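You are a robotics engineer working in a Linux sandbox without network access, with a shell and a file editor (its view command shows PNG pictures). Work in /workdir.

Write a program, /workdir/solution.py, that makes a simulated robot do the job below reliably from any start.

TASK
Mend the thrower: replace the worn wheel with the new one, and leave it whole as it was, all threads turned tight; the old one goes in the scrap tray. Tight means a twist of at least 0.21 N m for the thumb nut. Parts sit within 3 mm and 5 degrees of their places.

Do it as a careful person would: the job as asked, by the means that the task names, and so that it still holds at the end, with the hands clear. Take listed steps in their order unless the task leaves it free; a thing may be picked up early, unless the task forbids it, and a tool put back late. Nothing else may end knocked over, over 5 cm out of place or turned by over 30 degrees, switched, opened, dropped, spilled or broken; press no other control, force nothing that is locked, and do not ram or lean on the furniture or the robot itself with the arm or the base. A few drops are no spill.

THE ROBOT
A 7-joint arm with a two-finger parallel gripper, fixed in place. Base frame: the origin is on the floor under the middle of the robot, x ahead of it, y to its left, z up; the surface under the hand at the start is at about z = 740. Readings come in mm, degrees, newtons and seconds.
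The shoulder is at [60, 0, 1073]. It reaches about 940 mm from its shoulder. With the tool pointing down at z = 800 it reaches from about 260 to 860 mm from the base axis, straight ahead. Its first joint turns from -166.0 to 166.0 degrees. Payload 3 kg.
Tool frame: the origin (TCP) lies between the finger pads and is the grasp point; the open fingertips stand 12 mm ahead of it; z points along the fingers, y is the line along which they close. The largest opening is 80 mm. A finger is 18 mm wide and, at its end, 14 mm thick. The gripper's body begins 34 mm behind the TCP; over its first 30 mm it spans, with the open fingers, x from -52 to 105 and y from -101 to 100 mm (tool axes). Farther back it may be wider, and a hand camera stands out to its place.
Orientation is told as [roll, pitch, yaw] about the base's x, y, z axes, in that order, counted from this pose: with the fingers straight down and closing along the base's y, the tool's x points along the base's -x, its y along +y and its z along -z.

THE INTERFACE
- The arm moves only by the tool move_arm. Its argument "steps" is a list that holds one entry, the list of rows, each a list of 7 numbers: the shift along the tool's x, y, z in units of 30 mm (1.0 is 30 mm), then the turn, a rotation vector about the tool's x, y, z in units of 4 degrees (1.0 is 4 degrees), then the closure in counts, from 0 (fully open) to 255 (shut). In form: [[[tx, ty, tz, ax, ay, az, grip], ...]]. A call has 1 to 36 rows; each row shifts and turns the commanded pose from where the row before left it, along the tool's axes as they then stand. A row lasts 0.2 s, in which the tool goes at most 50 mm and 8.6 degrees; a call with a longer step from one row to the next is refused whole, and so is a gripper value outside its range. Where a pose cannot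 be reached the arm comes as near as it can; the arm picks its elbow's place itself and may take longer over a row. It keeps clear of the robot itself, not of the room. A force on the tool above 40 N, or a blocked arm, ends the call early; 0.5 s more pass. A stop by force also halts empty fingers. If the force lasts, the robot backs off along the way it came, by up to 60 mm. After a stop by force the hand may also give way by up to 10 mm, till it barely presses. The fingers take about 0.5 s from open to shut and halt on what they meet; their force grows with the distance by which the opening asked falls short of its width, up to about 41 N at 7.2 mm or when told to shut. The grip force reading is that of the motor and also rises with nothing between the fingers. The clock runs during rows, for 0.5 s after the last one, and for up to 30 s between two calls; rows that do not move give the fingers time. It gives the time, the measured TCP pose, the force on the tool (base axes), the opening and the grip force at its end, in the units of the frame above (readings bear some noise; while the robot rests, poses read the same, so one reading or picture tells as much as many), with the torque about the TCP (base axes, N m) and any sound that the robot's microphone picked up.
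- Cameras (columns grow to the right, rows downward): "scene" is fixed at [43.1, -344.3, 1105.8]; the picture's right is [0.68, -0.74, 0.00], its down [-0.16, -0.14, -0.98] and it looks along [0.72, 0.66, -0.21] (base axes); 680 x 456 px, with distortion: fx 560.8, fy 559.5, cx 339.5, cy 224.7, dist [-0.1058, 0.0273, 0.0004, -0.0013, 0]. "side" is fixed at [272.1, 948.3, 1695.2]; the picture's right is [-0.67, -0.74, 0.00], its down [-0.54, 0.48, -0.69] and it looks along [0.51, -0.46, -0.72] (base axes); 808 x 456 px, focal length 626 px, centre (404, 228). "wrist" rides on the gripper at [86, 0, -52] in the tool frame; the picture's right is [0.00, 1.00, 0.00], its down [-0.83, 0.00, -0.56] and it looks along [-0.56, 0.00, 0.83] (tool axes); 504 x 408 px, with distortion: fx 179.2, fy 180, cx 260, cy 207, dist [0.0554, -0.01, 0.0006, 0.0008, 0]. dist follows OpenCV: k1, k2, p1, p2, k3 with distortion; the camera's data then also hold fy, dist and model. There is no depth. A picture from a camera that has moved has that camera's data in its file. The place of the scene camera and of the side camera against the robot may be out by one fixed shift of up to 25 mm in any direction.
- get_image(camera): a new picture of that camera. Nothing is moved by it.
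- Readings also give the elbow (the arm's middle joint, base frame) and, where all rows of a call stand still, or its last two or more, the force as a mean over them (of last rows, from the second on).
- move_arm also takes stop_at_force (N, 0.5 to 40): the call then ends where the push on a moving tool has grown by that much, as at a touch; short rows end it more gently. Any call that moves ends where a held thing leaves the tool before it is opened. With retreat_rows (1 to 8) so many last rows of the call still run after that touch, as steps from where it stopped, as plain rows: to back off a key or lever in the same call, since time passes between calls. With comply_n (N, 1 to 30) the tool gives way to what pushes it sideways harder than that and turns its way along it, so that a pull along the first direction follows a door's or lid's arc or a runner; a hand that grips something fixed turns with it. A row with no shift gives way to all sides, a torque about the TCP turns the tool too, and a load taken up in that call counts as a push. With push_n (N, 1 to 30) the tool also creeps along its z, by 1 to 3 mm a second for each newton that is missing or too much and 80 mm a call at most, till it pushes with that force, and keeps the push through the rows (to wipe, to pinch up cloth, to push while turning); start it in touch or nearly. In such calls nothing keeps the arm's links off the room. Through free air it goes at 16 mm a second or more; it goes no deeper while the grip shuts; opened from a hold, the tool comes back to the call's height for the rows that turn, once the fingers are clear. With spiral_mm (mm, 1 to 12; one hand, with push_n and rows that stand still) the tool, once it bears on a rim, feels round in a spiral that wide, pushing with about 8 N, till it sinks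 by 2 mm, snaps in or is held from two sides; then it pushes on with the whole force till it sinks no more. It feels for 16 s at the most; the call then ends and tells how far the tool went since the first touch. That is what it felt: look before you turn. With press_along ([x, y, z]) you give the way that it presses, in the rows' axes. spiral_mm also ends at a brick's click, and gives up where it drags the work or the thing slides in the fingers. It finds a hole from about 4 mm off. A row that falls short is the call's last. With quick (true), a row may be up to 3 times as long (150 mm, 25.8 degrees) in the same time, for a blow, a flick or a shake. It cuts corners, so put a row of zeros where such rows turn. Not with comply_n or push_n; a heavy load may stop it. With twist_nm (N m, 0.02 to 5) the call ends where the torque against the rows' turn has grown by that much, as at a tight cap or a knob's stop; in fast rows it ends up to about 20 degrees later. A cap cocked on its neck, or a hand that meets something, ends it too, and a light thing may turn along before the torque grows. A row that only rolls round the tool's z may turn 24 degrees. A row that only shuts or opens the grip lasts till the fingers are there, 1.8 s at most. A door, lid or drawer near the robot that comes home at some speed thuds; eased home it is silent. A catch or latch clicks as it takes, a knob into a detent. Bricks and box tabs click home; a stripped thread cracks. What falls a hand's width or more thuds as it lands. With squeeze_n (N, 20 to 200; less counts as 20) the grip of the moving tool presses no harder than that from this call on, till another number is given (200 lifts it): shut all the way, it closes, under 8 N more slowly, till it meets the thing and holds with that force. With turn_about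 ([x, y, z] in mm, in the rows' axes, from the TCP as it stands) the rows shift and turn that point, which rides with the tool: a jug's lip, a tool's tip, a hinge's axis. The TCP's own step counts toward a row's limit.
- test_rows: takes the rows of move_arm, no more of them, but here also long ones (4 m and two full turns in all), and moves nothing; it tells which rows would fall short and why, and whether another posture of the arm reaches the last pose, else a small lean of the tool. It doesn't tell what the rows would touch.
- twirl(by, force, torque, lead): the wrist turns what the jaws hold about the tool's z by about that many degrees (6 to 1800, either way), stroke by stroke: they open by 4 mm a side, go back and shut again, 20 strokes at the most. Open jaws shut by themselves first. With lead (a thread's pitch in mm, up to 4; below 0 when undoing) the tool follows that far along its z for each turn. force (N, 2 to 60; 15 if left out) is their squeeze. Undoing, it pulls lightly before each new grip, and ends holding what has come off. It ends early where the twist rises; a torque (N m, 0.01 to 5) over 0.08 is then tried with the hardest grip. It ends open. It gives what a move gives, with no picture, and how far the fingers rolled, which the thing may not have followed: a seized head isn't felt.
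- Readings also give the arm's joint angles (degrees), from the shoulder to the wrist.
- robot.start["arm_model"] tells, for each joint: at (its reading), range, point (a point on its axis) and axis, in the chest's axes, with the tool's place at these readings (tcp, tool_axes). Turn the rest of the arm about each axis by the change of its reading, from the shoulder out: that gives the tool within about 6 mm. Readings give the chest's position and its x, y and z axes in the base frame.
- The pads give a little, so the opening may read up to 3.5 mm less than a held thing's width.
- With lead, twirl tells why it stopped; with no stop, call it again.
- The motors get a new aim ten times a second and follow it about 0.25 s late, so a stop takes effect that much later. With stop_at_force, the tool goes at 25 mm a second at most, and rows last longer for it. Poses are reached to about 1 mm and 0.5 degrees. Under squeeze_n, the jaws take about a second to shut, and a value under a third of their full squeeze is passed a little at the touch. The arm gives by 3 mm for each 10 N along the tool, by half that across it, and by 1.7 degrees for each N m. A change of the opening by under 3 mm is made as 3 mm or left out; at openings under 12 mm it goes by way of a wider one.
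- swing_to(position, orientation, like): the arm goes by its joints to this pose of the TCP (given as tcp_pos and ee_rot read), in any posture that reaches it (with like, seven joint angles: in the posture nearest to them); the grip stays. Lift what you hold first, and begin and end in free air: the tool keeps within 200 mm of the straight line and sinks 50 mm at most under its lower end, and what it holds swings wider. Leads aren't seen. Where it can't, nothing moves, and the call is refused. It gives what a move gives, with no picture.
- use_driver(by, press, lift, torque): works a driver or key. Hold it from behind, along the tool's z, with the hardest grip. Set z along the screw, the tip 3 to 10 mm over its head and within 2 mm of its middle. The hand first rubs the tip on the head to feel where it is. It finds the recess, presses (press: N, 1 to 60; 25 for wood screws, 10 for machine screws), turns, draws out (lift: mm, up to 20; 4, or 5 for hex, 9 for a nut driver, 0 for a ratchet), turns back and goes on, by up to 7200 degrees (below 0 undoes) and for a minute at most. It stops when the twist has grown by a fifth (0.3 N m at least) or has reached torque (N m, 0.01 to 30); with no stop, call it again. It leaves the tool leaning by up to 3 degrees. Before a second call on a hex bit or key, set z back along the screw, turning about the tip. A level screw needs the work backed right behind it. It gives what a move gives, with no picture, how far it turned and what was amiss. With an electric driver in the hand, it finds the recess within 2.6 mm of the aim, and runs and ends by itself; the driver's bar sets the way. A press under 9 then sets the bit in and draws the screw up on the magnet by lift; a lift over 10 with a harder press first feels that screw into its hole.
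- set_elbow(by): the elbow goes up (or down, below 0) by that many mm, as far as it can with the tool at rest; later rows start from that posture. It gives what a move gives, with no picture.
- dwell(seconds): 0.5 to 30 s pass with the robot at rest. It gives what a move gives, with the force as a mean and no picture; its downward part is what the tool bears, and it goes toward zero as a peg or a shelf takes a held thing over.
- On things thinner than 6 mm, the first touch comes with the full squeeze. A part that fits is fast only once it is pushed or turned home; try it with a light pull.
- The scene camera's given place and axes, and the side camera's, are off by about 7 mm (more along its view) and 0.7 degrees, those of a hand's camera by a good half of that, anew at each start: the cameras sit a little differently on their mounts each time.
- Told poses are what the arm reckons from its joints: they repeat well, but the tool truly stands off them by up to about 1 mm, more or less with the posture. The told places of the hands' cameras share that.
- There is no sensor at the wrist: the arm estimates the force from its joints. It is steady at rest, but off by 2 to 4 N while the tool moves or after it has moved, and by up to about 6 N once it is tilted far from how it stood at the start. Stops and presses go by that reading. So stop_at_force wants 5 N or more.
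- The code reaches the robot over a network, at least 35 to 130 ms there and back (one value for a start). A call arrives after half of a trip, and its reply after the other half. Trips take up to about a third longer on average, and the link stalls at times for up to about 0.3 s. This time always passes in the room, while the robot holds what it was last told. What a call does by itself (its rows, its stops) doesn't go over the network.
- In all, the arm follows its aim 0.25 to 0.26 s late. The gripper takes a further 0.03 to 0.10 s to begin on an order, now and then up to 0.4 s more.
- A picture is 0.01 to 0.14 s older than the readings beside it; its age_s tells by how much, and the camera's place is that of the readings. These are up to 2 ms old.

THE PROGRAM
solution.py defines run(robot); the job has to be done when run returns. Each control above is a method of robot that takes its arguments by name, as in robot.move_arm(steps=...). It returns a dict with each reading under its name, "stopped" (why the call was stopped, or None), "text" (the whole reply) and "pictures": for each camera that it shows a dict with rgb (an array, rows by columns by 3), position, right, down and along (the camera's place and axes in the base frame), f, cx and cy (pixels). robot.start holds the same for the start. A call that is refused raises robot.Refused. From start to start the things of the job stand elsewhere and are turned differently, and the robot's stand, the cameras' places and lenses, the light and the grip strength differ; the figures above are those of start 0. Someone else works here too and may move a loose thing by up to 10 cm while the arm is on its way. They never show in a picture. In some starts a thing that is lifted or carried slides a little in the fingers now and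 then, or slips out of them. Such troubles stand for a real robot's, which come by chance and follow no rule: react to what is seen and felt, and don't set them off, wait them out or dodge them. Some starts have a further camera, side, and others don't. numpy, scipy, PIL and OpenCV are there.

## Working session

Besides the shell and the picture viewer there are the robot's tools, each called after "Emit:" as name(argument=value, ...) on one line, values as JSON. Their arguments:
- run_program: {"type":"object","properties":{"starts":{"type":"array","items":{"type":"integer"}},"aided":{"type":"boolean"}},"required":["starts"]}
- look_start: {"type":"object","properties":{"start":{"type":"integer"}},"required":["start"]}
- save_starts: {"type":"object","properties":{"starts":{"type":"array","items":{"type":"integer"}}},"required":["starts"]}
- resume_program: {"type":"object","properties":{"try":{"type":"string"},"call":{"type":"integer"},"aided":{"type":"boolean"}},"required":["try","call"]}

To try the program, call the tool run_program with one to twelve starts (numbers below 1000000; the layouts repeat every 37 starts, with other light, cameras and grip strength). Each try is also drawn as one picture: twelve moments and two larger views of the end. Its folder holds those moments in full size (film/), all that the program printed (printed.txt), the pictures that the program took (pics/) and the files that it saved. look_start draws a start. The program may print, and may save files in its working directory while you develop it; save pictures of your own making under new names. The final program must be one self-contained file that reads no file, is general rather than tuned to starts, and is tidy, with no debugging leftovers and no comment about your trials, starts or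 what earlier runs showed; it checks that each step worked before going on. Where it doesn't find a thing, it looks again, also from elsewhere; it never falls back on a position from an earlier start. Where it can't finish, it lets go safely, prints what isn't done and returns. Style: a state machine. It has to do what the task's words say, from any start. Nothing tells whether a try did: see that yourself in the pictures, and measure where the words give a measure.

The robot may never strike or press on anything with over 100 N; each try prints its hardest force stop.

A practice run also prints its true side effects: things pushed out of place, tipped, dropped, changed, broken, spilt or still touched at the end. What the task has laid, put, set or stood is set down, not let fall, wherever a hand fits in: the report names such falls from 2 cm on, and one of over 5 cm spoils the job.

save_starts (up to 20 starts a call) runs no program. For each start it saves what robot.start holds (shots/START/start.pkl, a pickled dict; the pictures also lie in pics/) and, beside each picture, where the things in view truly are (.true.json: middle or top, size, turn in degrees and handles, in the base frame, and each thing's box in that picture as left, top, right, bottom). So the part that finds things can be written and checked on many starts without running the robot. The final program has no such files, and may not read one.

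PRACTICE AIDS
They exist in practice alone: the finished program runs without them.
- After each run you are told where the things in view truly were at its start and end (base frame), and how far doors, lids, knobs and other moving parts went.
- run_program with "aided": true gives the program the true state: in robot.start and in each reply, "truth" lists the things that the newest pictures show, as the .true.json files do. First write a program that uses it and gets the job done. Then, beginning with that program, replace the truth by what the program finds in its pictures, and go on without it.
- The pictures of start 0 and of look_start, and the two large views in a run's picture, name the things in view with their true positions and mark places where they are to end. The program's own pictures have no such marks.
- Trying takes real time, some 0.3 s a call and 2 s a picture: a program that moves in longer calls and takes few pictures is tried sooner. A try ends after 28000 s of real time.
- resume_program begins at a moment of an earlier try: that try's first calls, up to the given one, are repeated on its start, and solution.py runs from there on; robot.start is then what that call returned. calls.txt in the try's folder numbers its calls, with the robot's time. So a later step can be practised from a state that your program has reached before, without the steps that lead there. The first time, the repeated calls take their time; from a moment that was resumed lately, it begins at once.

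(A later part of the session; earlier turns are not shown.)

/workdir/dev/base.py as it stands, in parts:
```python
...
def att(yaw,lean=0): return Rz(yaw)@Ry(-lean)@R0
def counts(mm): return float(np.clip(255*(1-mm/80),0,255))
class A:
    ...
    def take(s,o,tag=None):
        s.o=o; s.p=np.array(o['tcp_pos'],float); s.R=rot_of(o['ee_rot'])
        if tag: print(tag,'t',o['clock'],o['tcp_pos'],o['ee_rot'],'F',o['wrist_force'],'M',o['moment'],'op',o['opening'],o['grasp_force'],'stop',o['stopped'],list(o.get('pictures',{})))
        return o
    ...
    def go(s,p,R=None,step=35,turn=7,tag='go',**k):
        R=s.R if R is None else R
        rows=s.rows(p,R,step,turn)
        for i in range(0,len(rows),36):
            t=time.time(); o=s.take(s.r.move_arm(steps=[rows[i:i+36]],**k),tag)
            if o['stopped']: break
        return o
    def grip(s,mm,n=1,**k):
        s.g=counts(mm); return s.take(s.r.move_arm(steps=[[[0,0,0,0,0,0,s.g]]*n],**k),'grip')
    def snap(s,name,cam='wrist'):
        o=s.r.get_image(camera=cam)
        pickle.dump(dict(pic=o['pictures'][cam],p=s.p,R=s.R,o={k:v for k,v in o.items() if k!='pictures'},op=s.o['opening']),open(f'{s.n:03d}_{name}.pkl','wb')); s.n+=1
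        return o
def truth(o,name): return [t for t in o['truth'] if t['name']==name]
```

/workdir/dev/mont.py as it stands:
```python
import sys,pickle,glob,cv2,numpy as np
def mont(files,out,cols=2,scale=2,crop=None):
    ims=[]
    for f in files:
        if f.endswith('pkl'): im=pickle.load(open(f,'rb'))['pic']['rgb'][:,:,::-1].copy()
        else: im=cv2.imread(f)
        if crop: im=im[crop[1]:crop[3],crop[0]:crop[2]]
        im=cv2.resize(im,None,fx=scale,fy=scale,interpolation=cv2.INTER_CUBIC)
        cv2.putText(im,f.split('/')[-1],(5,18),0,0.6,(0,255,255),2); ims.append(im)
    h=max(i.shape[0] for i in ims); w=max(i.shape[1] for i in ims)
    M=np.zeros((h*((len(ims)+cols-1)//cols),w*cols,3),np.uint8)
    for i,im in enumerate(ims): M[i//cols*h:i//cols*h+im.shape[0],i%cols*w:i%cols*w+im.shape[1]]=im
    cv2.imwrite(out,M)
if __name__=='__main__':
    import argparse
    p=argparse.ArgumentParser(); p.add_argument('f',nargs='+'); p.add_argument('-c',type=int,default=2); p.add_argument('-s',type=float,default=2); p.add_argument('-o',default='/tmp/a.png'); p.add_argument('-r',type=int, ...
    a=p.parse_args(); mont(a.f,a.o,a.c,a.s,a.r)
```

View /tmp/a.png

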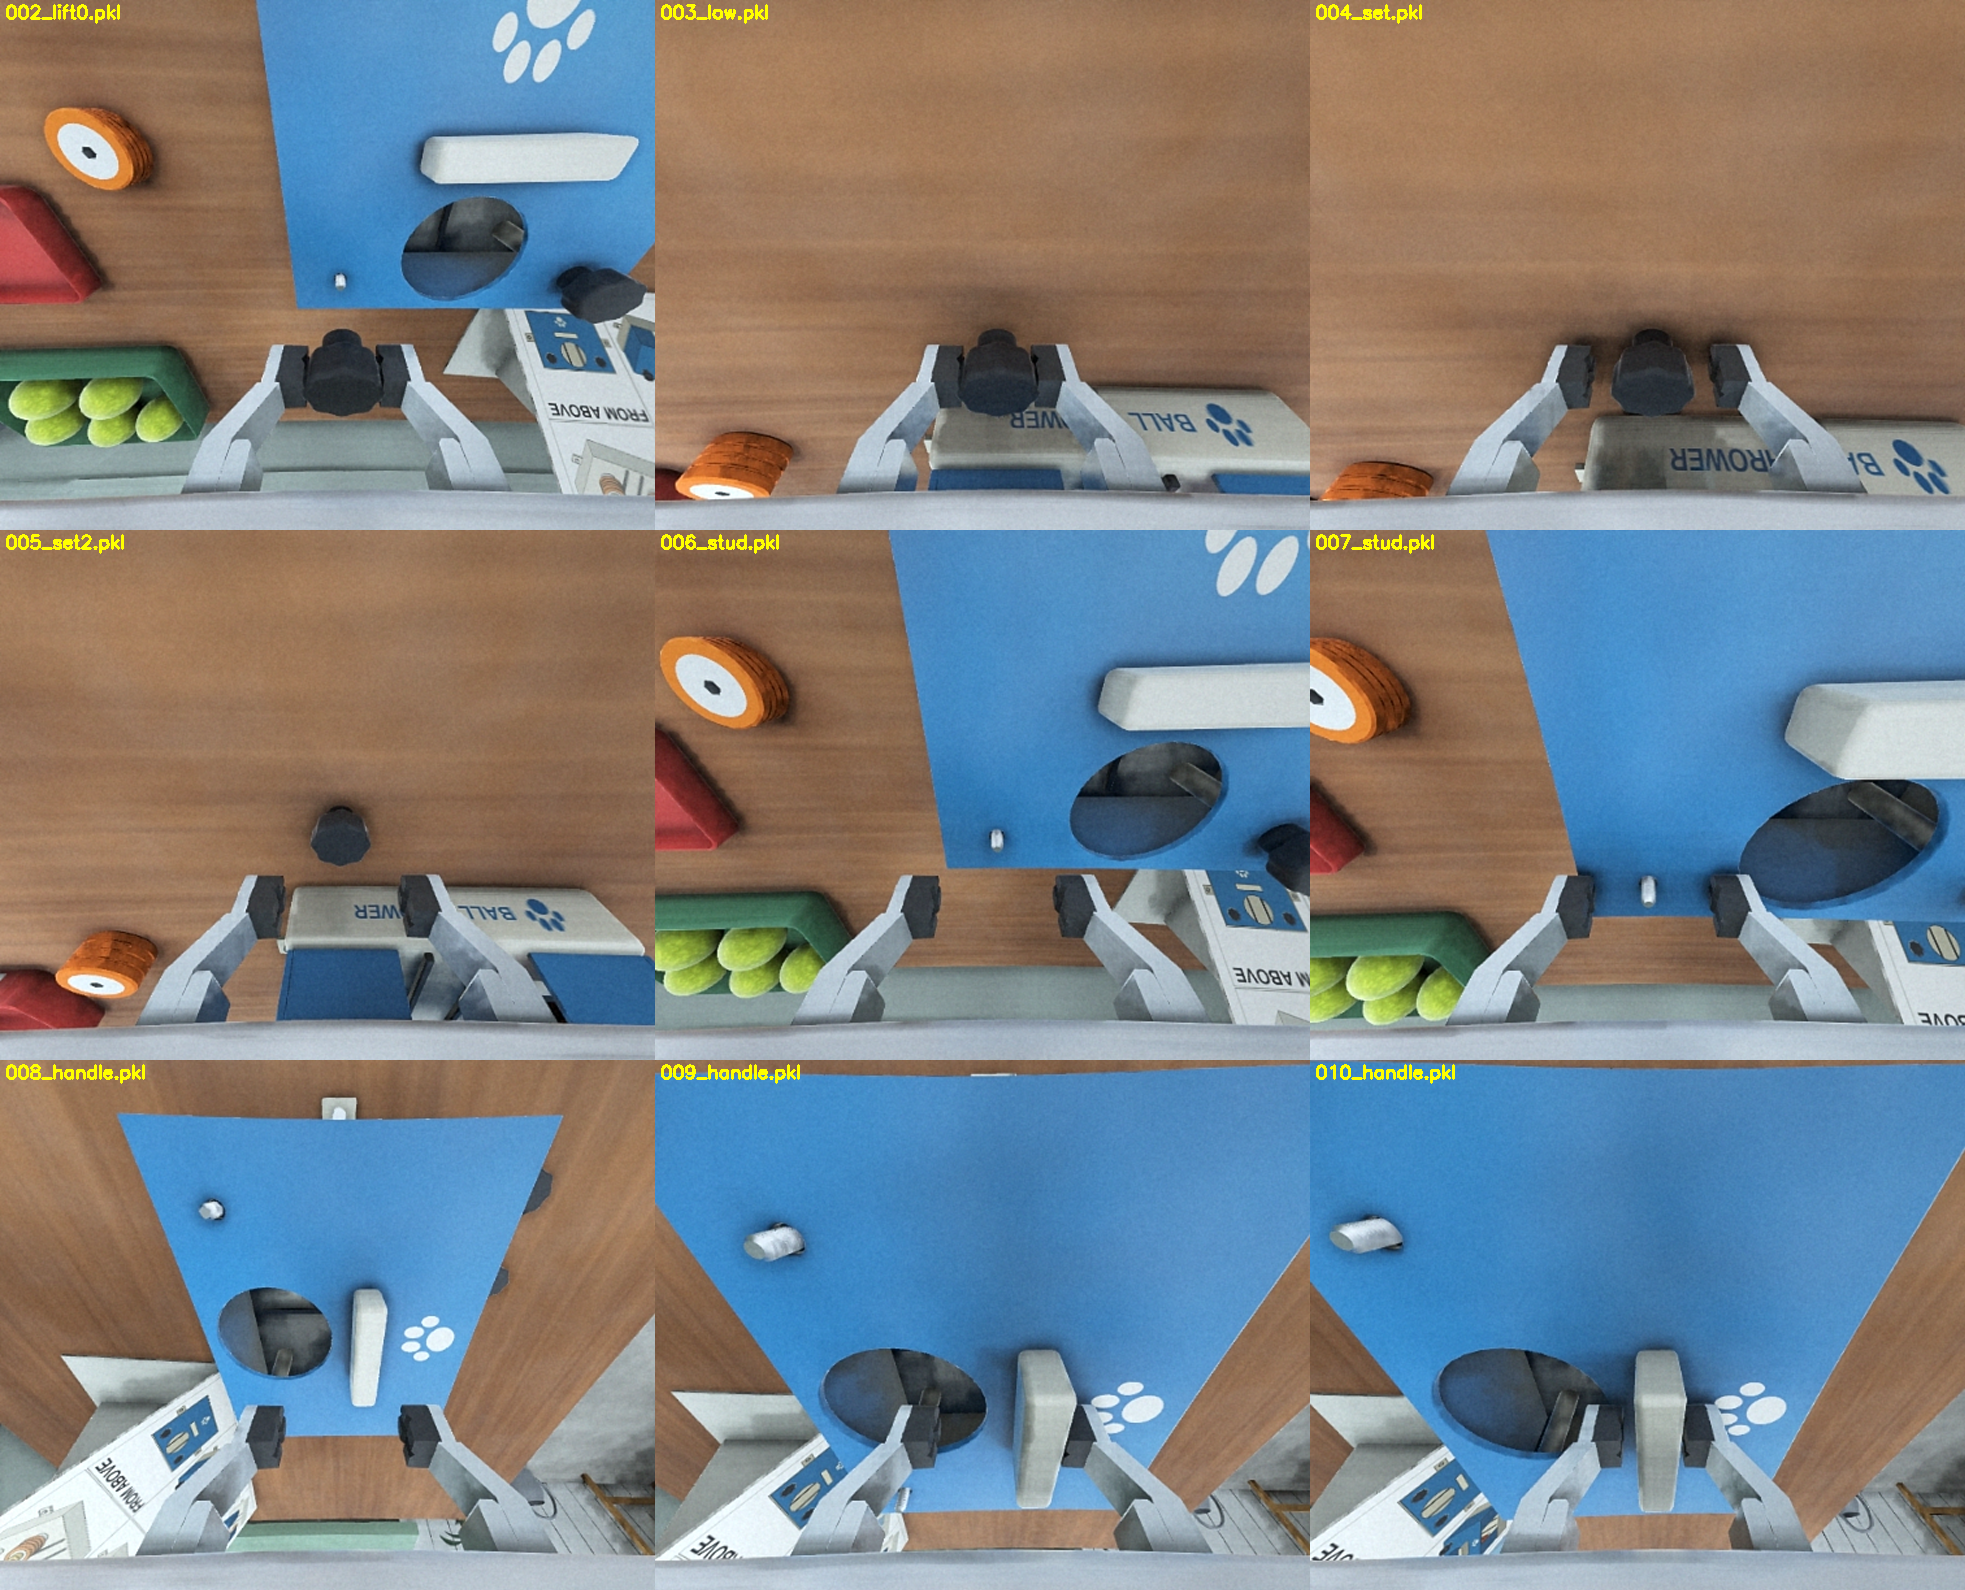

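```bash
cd /workdir/dev; cat > e3.py <<'E'
def run(robot):
    a=A(robot); a.g=counts(24)
    a.grip(0,squeeze_n=200); a.snap('handle')
    print(a.take(robot.dwell(seconds=0.6),'dw')['text'])
    a.go(a.p+[0,0,12],step=4); a.snap('lift')
    a.go(a.p+[0,0,75],step=10); print(truth(a.snap('lift'),'blue hood')); a.snap('side','side');a.snap('scene','scene')
    print(a.take(robot.dwell(seconds=0.6),'dw')['text'])
    a.go([450,130,a.p[2]],step=20); print(truth(a.snap('carry'),'blue hood'))
    a.go([450,130,835],step=20);
    a.go([450,130,815],step=3,stop_at_force=6); print(truth(a.snap('set'),'blue hood'))
    a.grip(45)
    a.go(a.p+[0,0,110]); print(a.snap('hood')['truth'])
    a.grip(80)
    a.go([600,400,950],att(0)); print(a.snap('over')['truth'])
    a.snap('side','side');a.snap('scene','scene')
    a.go([600,343,900],att(0)); a.snap('worn')
    a.go([600,457,900],att(0)); a.snap('good')
    a.go([660,400,900],att(0)); a.snap('both')
    a.go([600,343,900],att(90)); a.snap('worn')
    a.go([600,343,900],att(0)); 
E
cat base.py e3.py > ../solution.py
```

```text
(no output)
```

Emit:
resume_program(try="004_start2", call=62, aided=true)

```text
refused: call: 1 to 61 in that try
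```

```bash
cd /workdir; tail -4 runs/004_start2/calls.txt
```

```text
58 412.1 s move_arm
59 412.2 s get_image
60 413.0 s move_arm
61 413.0 s get_image
```

Emit:
resume_program(try="004_start2", call=61, aided=true)

```text
start 2: the program ran to its end; ended at 444 s after 32 calls; force stops 1, the hardest at 55 N; side effects: none; picture: runs/005_start2/film.png
truly, at the start (base frame, mm): new wheel middle [624.0, 135.0, 754.0], turned 54.0 degrees; blue hood middle [625.0, 400.0, 831.0], turned -90.0 degrees; thumb nut middle [681.0, 472.0, 867.0], turned -90.0 degrees; thumb nut middle [681.0, 328.0, 867.0], turned -90.0 degrees; thrower scrap top [715.0, -20.0, 744.0], turned -90.0 degrees
truly, at the end (base frame, mm): drive wheel middle [600.0, 457.0, 809.0], turned -90.0 degrees; brass spacer middle [600.0, 457.0, 827.0], turned -90.0 degrees; new wheel middle [624.0, 135.0, 754.0], turned 54.0 degrees; brass spacer middle [600.0, 343.0, 827.0], turned -90.0 degrees; blue hood middle [465.0, 129.0, 788.0], turned -90.0 degrees; shaft cap middle [600.0, 457.0, 839.0], turned -90.0 degrees; shaft cap middle [600.0, 343.0, 839.0], turned -90.0 degrees; thumb nut middle [481.0, 401.0, 752.0], turned 89.0 degrees; thumb nut middle [480.0, 329.0, 752.0], turned 88.0 degrees; worn wheel middle [600.0, 343.0, 809.0], turned -90.0 degrees; thrower scrap top [715.0, -20.0, 744.0], turned -90.0 degrees; scrap tray middle [715.0, -20.0, 755.0], turned -90.0 degrees
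ot_top_z': [740.0, 770.0]}]
grip t 430.5 [450.0, 129.0, 934.8] [0.6, 0.9, 90.2] F [-0.7, -0.8, 1.5] M [-0.03, -0.1, -0.1] op 79.9 0.0 stop None []
go t 433.6 [600.9, 400.3, 950.7] [0.0, -0.1, -0.5] F [-1.4, 0.0, 1.4] M [-0.15, -0.16, -0.02] op 79.9 0.1 stop None []
[{'name': 'drive wheel', 'centre': [600.0, 457.0, 809.0], 'size': [56.0, 56.0, 28.0], 'yaw': -90.0, 'tilt': 0, 'foot_top_z': [795.0, 823.0]}, {'name': 'brass spacer', 'centre': [600.0, 457.0, 827.0], 'size': [24.0, 24.0, 9.0], 'yaw': -90.0, 'tilt': 0, 'foot_top_z': [823.0, 832.0]}, {'name': 'new wheel', 'centre': [624.0, 135.0, 754.0], 'size': [56.0, 56.0, 28.0], 'yaw': 54.0, 'tilt': 0, 'foot_top_z': [740.0, 768.0]}, {'name': 'brass spacer', 'centre': [600.0, 343.0, 827.0], 'size': [24.0, 24.0, 9.0], 'yaw': -90.0, 'tilt': 0, 'foot_top_z': [823.0, 832.0]}, {'name': 'blue hood', 'centre': [465.0, 129.0, 788.0], 'size': [204.0, 164.0, 96.0], 'yaw': -90.0, 'tilt': 0, 'foot_top_z': [740.0, 836.0]}, {'name': 'shaft cap', 'centre': [600.0, 457.0, 839.0], 'size': [19.0, 19.0, 14.0], 'yaw': -90.0, 'tilt': 0, 'foot_top_z': [832.0, 846.0]}, {'name': 'shaft cap', 'centre': [600.0, 343.0, 839.0], 'size': [19.0, 19.0, 14.0], 'yaw': -90.0, 'tilt': 0, 'foot_top_z': [832.0, 846.0]}, {'name': 'thumb nut', 'centre': [481.0, 401.0, 752.0], 'size': [30.0, 30.0, 24.0], 'yaw': 89.0, 'tilt': 0, 'foot_top_z': [740.0, 764.0]}, {'name': 'thumb nut', 'centre': [480.0, 329.0, 752.0], 'size': [30.0, 30.0, 24.0], 'yaw': 88.0, 'tilt': 0, 'foot_top_z': [740.0, 764.0]}, {'name': 'worn wheel', 'centre': [600.0, 343.0, 809.0], 'size': [56.0, 56.0, 28.0], 'yaw': -90.0, 'tilt': 0, 'foot_top_z': [795.0, 823.0]}, {'name': 'thrower scrap', 'top': [715.0, -20.0, 744.0], 'size': [134.0, 114.0], 'yaw': -90.0}, {'name': 'ball thrower leaflet', 'centre':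 [882.0, 721.0, 873.0], 'size': [420.0, 193.0, 265.0], 'yaw': -95.0, 'tilt': 0, 'foot_top_z': [740.0, 1005.0]}]
go t 434.9 [599.7, 342.0, 900.0] [0.6, 0.0, 0.3] F [-0.8, -0.3, 2.1] M [0.04, -0.05, -0.04] op 79.9 0.1 stop None []
go t 436.5 [599.9, 457.8, 900.3] [-0.4, 0.2, 0.2] F [-1.1, -1.1, 1.4] M [0.06, -0.19, -0.08] op 79.9 0.0 stop None []
go t 437.7 [660.0, 399.6, 899.5] [0.0, -0.2, -0.2] F [-1.9, -0.8, 0.6] M [0.11, -0.12, -0.13] op 79.9 0.1 stop None []
go t 440.9 [600.2, 342.5, 900.2] [-0.1, 0.1, 90.0] F [-1.7, -0.4, 0.1] M [0.08, -0.11, 0.0] op 79.9 0.2 stop None []
go t 444.1 [600.3, 343.0, 900.6] [0.2, -0.1, 0.1] F [-1.0, -0.9, 0.6] M [0.04, -0.23, 0.01] op 79.9 0.0 stop None []
```

```bash
cd /workdir/dev; head -50 ../runs/005_start2/printed.txt | grep -E "^(go|grip|dw|mean|\[)" | cut -c1-250; ls ../runs/005_start2/; python3 mont.py ../runs/005_start2/00[28]_*.pkl ../runs/005_start2/01[1-4]*.pkl -s 1.3 -c 3; python3 mont.py ../runs/005_start2/01[12]*.pkl -s 5 -c 2 -r 170 110 350 290 -o /tmp/b.png
```

```text
grip t 414.0 [611.5, 400.6, 867.4] [0.5, 0.7, 90.1] F [-4.9, -1.3, 3.3] M [0.02, -0.22, -0.11] op 14.8 41.1 stop None []
dw t 415.2 [611.5, 400.6, 867.5] [0.5, 0.7, 90.1] F [-4.9, -1.4, 3.3] M [0.06, -0.22, -0.09] op 14.8 41.0 stop None []
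mean force: [-4.91, -1.25, 3.34]
go t 416.4 [611.7, 400.8, 877.4] [1.0, 0.7, 90.0] F [-3.0, -0.6, -3.0] M [-0.02, -0.01, -0.08] op 14.8 41.0 stop None []
go t 418.5 [612.0, 400.7, 954.1] [0.8, 0.7, 90.1] F [-1.3, -0.2, -2.4] M [-0.07, -0.11, -0.09] op 15.2 41.0 stop None []
[{'name': 'blue hood', 'centre': [626.0, 400.0, 917.0], 'size': [204.0, 164.0, 96.0], 'yaw': -90.0, 'tilt': 1, 'foot_top_z': [868.0, 966.0]}]
dw t 419.9 [612.0, 400.7, 954.4] [0.8, 0.7, 90.1] F [-1.4, -0.4, -2.3] M [-0.05, -0.13, -0.1] op 15.2 41.0 stop None []
mean force: [-1.32, -0.25, -2.29]
go t 423.6 [449.2, 130.2, 954.5] [0.8, 0.7, 90.1] F [-1.4, -0.7, -1.5] M [0.04, -0.05, -0.06] op 15.2 41.4 stop None []
[{'name': 'blue hood', 'centre': [464.0, 130.0, 917.0], 'size': [204.0, 164.0, 96.0], 'yaw': -90.0, 'tilt': 1, 'foot_top_z': [868.0, 967.0]}]
go t 425.4 [450.3, 130.2, 835.2] [0.7, 0.7, 90.1] F [-2.0, -0.1, -0.8] M [0.13, -0.15, 0.07] op 15.2 41.8 stop None []
go t 427.1 [450.0, 129.9, 825.2] [0.1, 0.7, 90.2] F [-1.9, -0.4, -1.1] M [0.1, -0.07, 0.08] op 15.2 41.0 stop stopped in row 6: the force on the tool changed by as much as was asked; the commanded pose now lies on the row's line, as far along as the 
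[{'name': 'blue hood', 'centre': [465.0, 129.0, 788.0], 'size': [204.0, 164.0, 96.0], 'yaw': -90.0, 'tilt': 0, 'foot_top_z': [740.0, 837.0]}]
grip t 428.1 [450.3, 130.0, 825.3] [0.6, 1.0, 90.2] F [-1.4, -0.8, 1.1] M [0.12, -0.05, 0.08] op 45.1 0.1 stop None []
go t 429.5 [449.7, 129.0, 934.8] [0.6, 0.9, 90.2] F [-0.8, -0.6, 1.3] M [-0.05, -0.12, -0.1] op 45.1 0.0 stop None []
[{'name': 'drive wheel', 'centre': [600.0, 457.0, 809.0], 'size': [56.0, 56.0, 28.0], 'yaw': -90.0, 'tilt': 0, 'foot_top_z': [795.0, 823.0]}, {'name': 'brass spacer', 'centre': [600.0, 457.0, 827.0], 'size': [24.0, 24.0, 9.0], 'yaw': -90.0, 'tilt': 0
grip t 430.5 [450.0, 129.0, 934.8] [0.6, 0.9, 90.2] F [-0.7, -0.8, 1.5] M [-0.03, -0.1, -0.1] op 79.9 0.0 stop None []
go t 433.6 [600.9, 400.3, 950.7] [0.0, -0.1, -0.5] F [-1.4, 0.0, 1.4] M [-0.15, -0.16, -0.02] op 79.9 0.1 stop None []
[{'name': 'drive wheel', 'centre': [600.0, 457.0, 809.0], 'size': [56.0, 56.0, 28.0], 'yaw': -90.0, 'tilt': 0, 'foot_top_z': [795.0, 823.0]}, {'name': 'brass spacer', 'centre': [600.0, 457.0, 827.0], 'size': [24.0, 24.0, 9.0], 'yaw': -90.0, 'tilt': 0
go t 434.9 [599.7, 342.0, 900.0] [0.6, 0.0, 0.3] F [-0.8, -0.3, 2.1] M [0.04, -0.05, -0.04] op 79.9 0.1 stop None []
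go t 436.5 [599.9, 457.8, 900.3] [-0.4, 0.2, 0.2] F [-1.1, -1.1, 1.4] M [0.06, -0.19, -0.08] op 79.9 0.0 stop None []
go t 437.7 [660.0, 399.6, 899.5] [0.0, -0.2, -0.2] F [-1.9, -0.8, 0.6] M [0.11, -0.12, -0.13] op 79.9 0.1 stop None []
go t 440.9 [600.2, 342.5, 900.2] [-0.1, 0.1, 90.0] F [-1.7, -0.4, 0.1] M [0.08, -0.11, 0.0] op 79.9 0.2 stop None []
go t 444.1 [600.3, 343.0, 900.6] [0.2, -0.1, 0.1] F [-1.0, -0.9, 0.6] M [0.04, -0.23, 0.01] op 79.9 0.0 stop None []
000_handle.pkl
001_lift.pkl
002_lift.pkl
003_side.pkl
004_scene.pkl
005_carry.pkl
006_set.pkl
007_hood.pkl
008_over.pkl
009_side.pkl
010_scene.pkl
011_worn.pkl
012_good.pkl
013_both.pkl
014_worn.pkl
calls.txt
film
film.png
pics
printed.txt
solution.py
```

View /tmp/a.png

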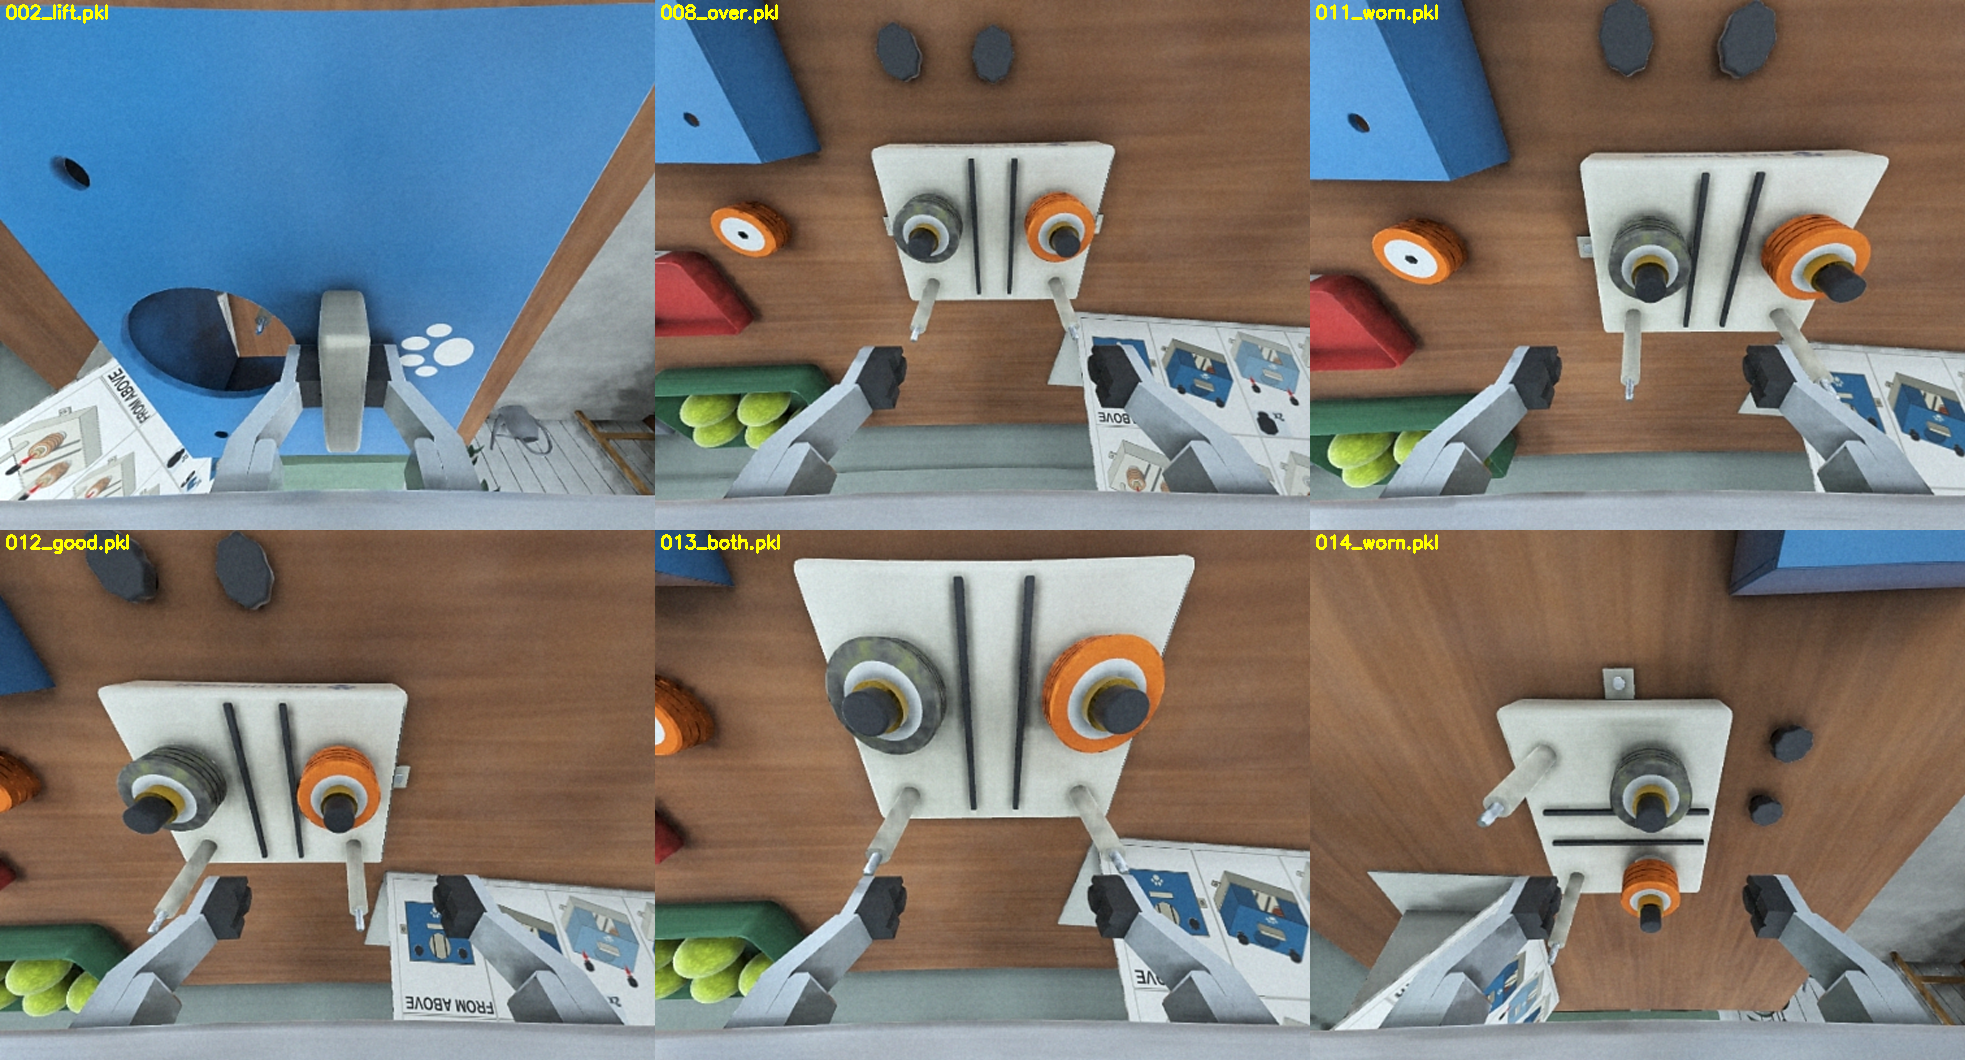

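View /tmp/b.png

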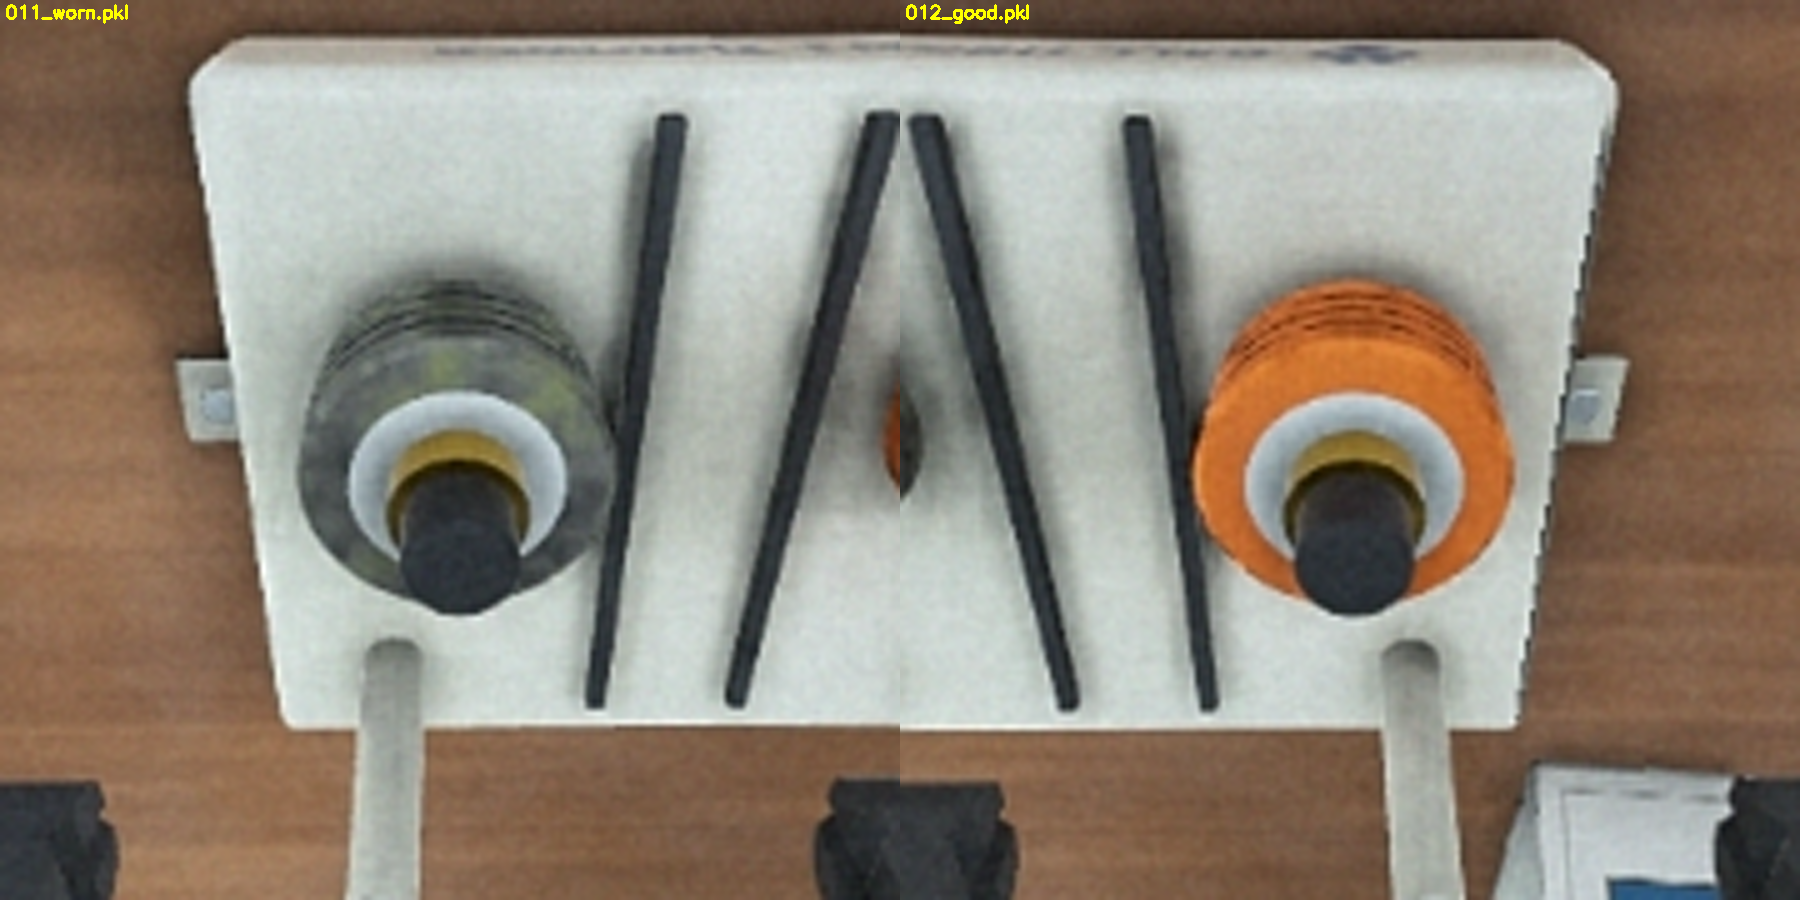

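```bash
cd /workdir/dev; tail -1 ../runs/005_start2/calls.txt; cat > base.py <<'E'
import numpy as np, pickle, time
from scipy.spatial.transform import Rotation as Rot
R0=np.diag([-1.,1,-1])
def rot_of(rpy): return Rot.from_euler('xyz',rpy,degrees=True).as_matrix()@R0
def rpy_of(R): return Rot.from_matrix(R@R0).as_euler('xyz',degrees=True)
def Rz(a): return Rot.from_euler('z',a,degrees=True).as_matrix()
def Ry(a): return Rot.from_euler('y',a,degrees=True).as_matrix()
def att(yaw,lean=0): return Rz(yaw)@Ry(-lean)@R0
def counts(mm): return float(np.clip(255*(1-mm/80),0,255))
class A:
    def __init__(s,robot):
        s.r=robot; s.g=0; s.n=0
        s.take(robot.start if 'tcp_pos' in robot.start else robot.dwell(seconds=0.5)); 
    def take(s,o,tag=None,sync=True):
        s.o=o; s.p=np.array(o['tcp_pos'],float); s.R=rot_of(o['ee_rot'])
        if sync: s.cp=s.p.copy(); s.cR=s.R.copy()
        if tag: print(tag,'t',o['clock'],o['tcp_pos'],o['ee_rot'],'F',o['wrist_force'],'M',o['moment'],'op',o['opening'],o['grasp_force'],'stop',o['stopped'],{k:v for k,v in o.items() if k not in KNOWN})
        return o
    def rows(s,p,R,step=35,turn=7,n=None):
        p=np.array(p,float)
        rv=Rot.from_matrix(s.cR.T@R).as_rotvec(degrees=True)
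        n=n or max(1,int(np.ceil(max(np.linalg.norm(p-s.cp)/step,np.linalg.norm(rv)/turn))))
        out=[];Rc=s.cR
        for i in range(n):
            out.append(list(Rc.T@(p-s.cp)/n/30)+list(rv/n/4)+[s.g]); Rc=Rc@Rot.from_rotvec(rv/n,degrees=True).as_matrix()
        return [[float(x) for x in r] for r in out]
    def go(s,p,R=None,step=35,turn=7,tag='go',**k):
        R=s.cR if R is None else R
        rows=s.rows(p,R,step,turn)
        for i in range(0,len(rows),36):
            o=s.take(s.r.move_arm(steps=[rows[i:i+36]],**k),tag)
            if o['stopped']: break
        else:
            if 'push_n' not in k: s.cp=np.array(p,float); s.cR=R; print('   err',np.round(s.p-s.cp,1))
        return o
    def fine(s,p,R=None):
        R=s.cR if R is None else R
        s.go(p,R); s.cp=s.p.copy(); s.cR=s.R.copy(); return s.go(p,R)
    def grip(s,mm,n=1,**k):
        s.g=counts(mm); return s.take(s.r.move_arm(steps=[[[0,0,0,0,0,0,s.g]]*n],**k),'grip',False)
    def snap(s,name,cam='wrist',show=None):
        o=s.r.get_image(camera=cam)
        pickle.dump(dict(pic=o['pictures'][cam],p=s.p,R=s.R,o={k:v for k,v in o.items() if k!='pictures'},op=s.o['opening']),open(f'{s.n:03d}_{name}.pkl','wb')); s.n+=1
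        if show: print('   ',[(t['name'],t['centre'],t['yaw'],t['tilt']) for t in truth(o,show)])
        return o
KNOWN={'stopped', 'text', 'clock', 'tcp_pos', 'ee_rot', 'wrist_force', 'moment', 'opening', 'grasp_force', 'joint angles', 'elbow', "joints allow a turn about the tool's z of", 'chest position', 'chest axes', 'truth', 'pictures','mean force'}
def truth(o,name): return [t for t in o.get('truth',[]) if t['name']==name]
E
cat > e4.py <<'E'
def run(robot):
    a=A(robot); a.g=0
    a.grip(36)
    a.fine([600,343,860],att(0))
    a.go([600,343,845.5],step=5); a.snap('cap')
    a.grip(0,squeeze_n=200); a.snap('cap')
    for i in range(8):
        a.go(a.cp+[0,0,2],step=2); 
    a.snap('cap',show='shaft cap')
    a.go(a.cp+[0,0,30],step=5); a.snap('cap',show='shaft cap')
    if a.o['opening']<10: return
    a.go([480,470,900]); a.go([480,470,760]); a.go([480,470,745],step=2,stop_at_force=6); a.grip(36)
    a.go([480,470,790]); a.snap('capdown',show='shaft cap')
    a.go([480,470,900]); a.go([600,343,900]); a.snap('nocap'); a.grip(42)
    a.fine([600,343,865]);a.snap('nocap'); a.go([600,343,836],step=5); a.snap('spacer')
    a.grip(0,squeeze_n=25); a.snap('spacer')
    for i in range(4):
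        a.go(a.cp+[0,0,5],step=2.5); 
    a.go([600,343,900]); a.snap('spacer',show='brass spacer')
    a.go([480,540,900]); a.go([480,540,760]); a.go([480,540,745],step=2,stop_at_force=6); a.grip(42)
    a.go([480,540,790]); a.snap('spdown',show='brass spacer')
    a.go([480,540,900]); a.go([600,343,900]); a.grip(80)
    a.fine([600,343,865]);a.snap('nosp'); a.go([600,343,818],step=8); a.snap('wheel')
    a.grip(0,squeeze_n=200); a.snap('wheel')
    for i in range(8):
        a.go(a.cp+[0,0,6],step=3); 
    a.go([600,343,900]); a.snap('wheel',show='worn wheel')
    a.go([715,-20,900]); a.go([715,-20,780]); a.go([715,-20,755],step=2,stop_at_force=6); a.grip(70)
    a.go([715,-20,830]); a.snap('tray',show='worn wheel');a.go([715,-20,900]); a.grip(80)
    a.go([600,343,900]); a.go([600,343,840]); a.snap('shaft')
    a.go([640,343,860]); a.snap('shaft')
    a.go([660,343,890]); a.snap('shaft')
    a.go([600,343,890]); a.go([600,343,890],att(-45));a.go([600,343,870],att(-45)); a.snap('shaft')
    a.go([600,343,900],att(0))
E
cat base.py e4.py > ../solution.py
```

```text
93 444.1 s move_arm
```

Emit:
resume_program(try="005_start2", call=93, aided=true)

```text
start 2: the program ran to its end; ended at 525 s after 87 calls; force stops 0; side effects: none; picture: runs/006_start2/film.png
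truly, at the start (base frame, mm): new wheel middle [624.0, 135.0, 754.0], turned 54.0 degrees; blue hood middle [625.0, 400.0, 831.0], turned -90.0 degrees; thumb nut middle [681.0, 472.0, 867.0], turned -90.0 degrees; thumb nut middle [681.0, 328.0, 867.0], turned -90.0 degrees; thrower scrap top [715.0, -20.0, 744.0], turned -90.0 degrees
truly, at the end (base frame, mm): drive wheel middle [600.0, 457.0, 809.0], turned -90.0 degrees; brass spacer middle [600.0, 457.0, 827.0], turned -90.0 degrees; new wheel middle [624.0, 135.0, 754.0], turned 54.0 degrees; brass spacer middle [481.0, 540.0, 744.0], turned -90.0 degrees; blue hood middle [465.0, 129.0, 788.0], turned -90.0 degrees; shaft cap middle [600.0, 457.0, 839.0], turned -90.0 degrees; shaft cap middle [480.0, 471.0, 747.0], turned -90.0 degrees; thumb nut middle [481.0, 401.0, 752.0], turned 89.0 degrees; thumb nut middle [480.0, 329.0, 752.0], turned 88.0 degrees; worn wheel middle [715.0, -21.0, 758.0], turned -90.0 degrees; thrower scrap top [715.0, -20.0, 744.0], turned -90.0 degrees; scrap tray middle [715.0, -20.0, 755.0], turned -90.0 degrees
 tool changed by as much as was asked; the commanded pose now lies on the row's line, as far along as the tool got {'stops so far': '1, the hardest at 55 N', 'stopped in row 10': "the force on the tool changed by as much as was asked; the commanded pose now lies on the row's line, as far along as the tool got"}
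grip t 509.9 [714.1, -20.9, 766.3] [-0.2, -0.3, 0.1] F [-2.3, -0.4, 1.5] M [0.05, -0.27, 0.05] op 69.9 0.0 stop None {'stops so far': '1, the hardest at 55 N'}
go t 510.8 [714.2, -20.2, 829.4] [-0.2, -0.3, 0.1] F [0.0, -0.1, -0.5] M [-0.17, -0.03, -0.1] op 69.9 0.0 stop None {'stops so far': '1, the hardest at 55 N'}
   err [-0.8 -0.2 -0.6]
    [('worn wheel', [715.0, -21.0, 758.0], -90.0, 0)]
go t 511.8 [715.1, -20.2, 899.8] [-0.2, -0.3, 0.1] F [-0.4, -1.9, 0.9] M [0.05, -0.07, -0.07] op 69.9 0.1 stop None {'stops so far': '1, the hardest at 55 N'}
   err [ 0.1 -0.2 -0.2]
grip t 512.8 [715.1, -20.2, 900.1] [-0.2, -0.3, 0.1] F [-0.5, -2.2, 1.2] M [0.07, -0.1, -0.06] op 79.9 0.0 stop None {'stops so far': '1, the hardest at 55 N'}
go t 515.8 [600.8, 342.7, 901.1] [0.0, -0.1, 0.0] F [-2.1, -1.3, 1.0] M [0.12, -0.39, 0.01] op 79.9 0.1 stop None {'stops so far': '1, the hardest at 55 N'}
   err [ 0.8 -0.3  1.1]
go t 516.7 [600.5, 342.8, 840.8] [0.0, -0.1, 0.0] F [-3.4, -0.4, 1.7] M [-0.03, -0.5, 0.09] op 79.9 0.1 stop None {'stops so far': '1, the hardest at 55 N'}
   err [ 0.5 -0.2  0.8]
go t 517.7 [639.8, 342.2, 860.9] [0.0, 0.0, 0.0] F [-1.2, -0.6, 1.4] M [0.04, -0.14, -0.21] op 79.9 0.0 stop None {'stops so far': '1, the hardest at 55 N'}
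   err [-0.2 -0.8  0.9]
go t 518.7 [660.4, 342.7, 891.5] [0.0, -0.1, 0.0] F [-1.8, -0.8, 0.8] M [-0.04, -0.19, -0.15] op 79.9 0.0 stop None {'stops so far': '1, the hardest at 55 N'}
   err [ 0.4 -0.3  1.5]
go t 519.7 [599.9, 343.0, 890.6] [0.1, -0.3, 0.0] F [-0.7, -1.7, 1.3] M [0.16, 0.01, 0.03] op 79.9 0.0 stop None {'stops so far': '1, the hardest at 55 N'}
   err [-0.1  0.   0.6]
go t 521.8 [600.1, 343.7, 891.1] [-0.2, 0.1, -45.3] F [-1.6, 0.1, -0.2] M [-0.2, -0.13, 0.01] op 79.9 0.1 stop None {'stops so far': '1, the hardest at 55 N'}
   err [0.1 0.7 1.1]
go t 522.5 [600.5, 343.1, 871.5] [-0.2, 0.1, -45.1] F [-0.8, -1.4, -0.3] M [0.21, -0.16, 0.06] op 79.9 0.0 stop None {'stops so far': '1, the hardest at 55 N'}
   err [0.5 0.1 1.5]
go t 524.6 [600.7, 342.8, 901.5] [-0.1, 0.1, 0.0] F [0.2, 0.1, 1.8] M [-0.07, -0.08, 0.03] op 79.9 0.1 stop None {'stops so far': '1, the hardest at 55 N'}
   err [ 0.7 -0.2  1.5]
```

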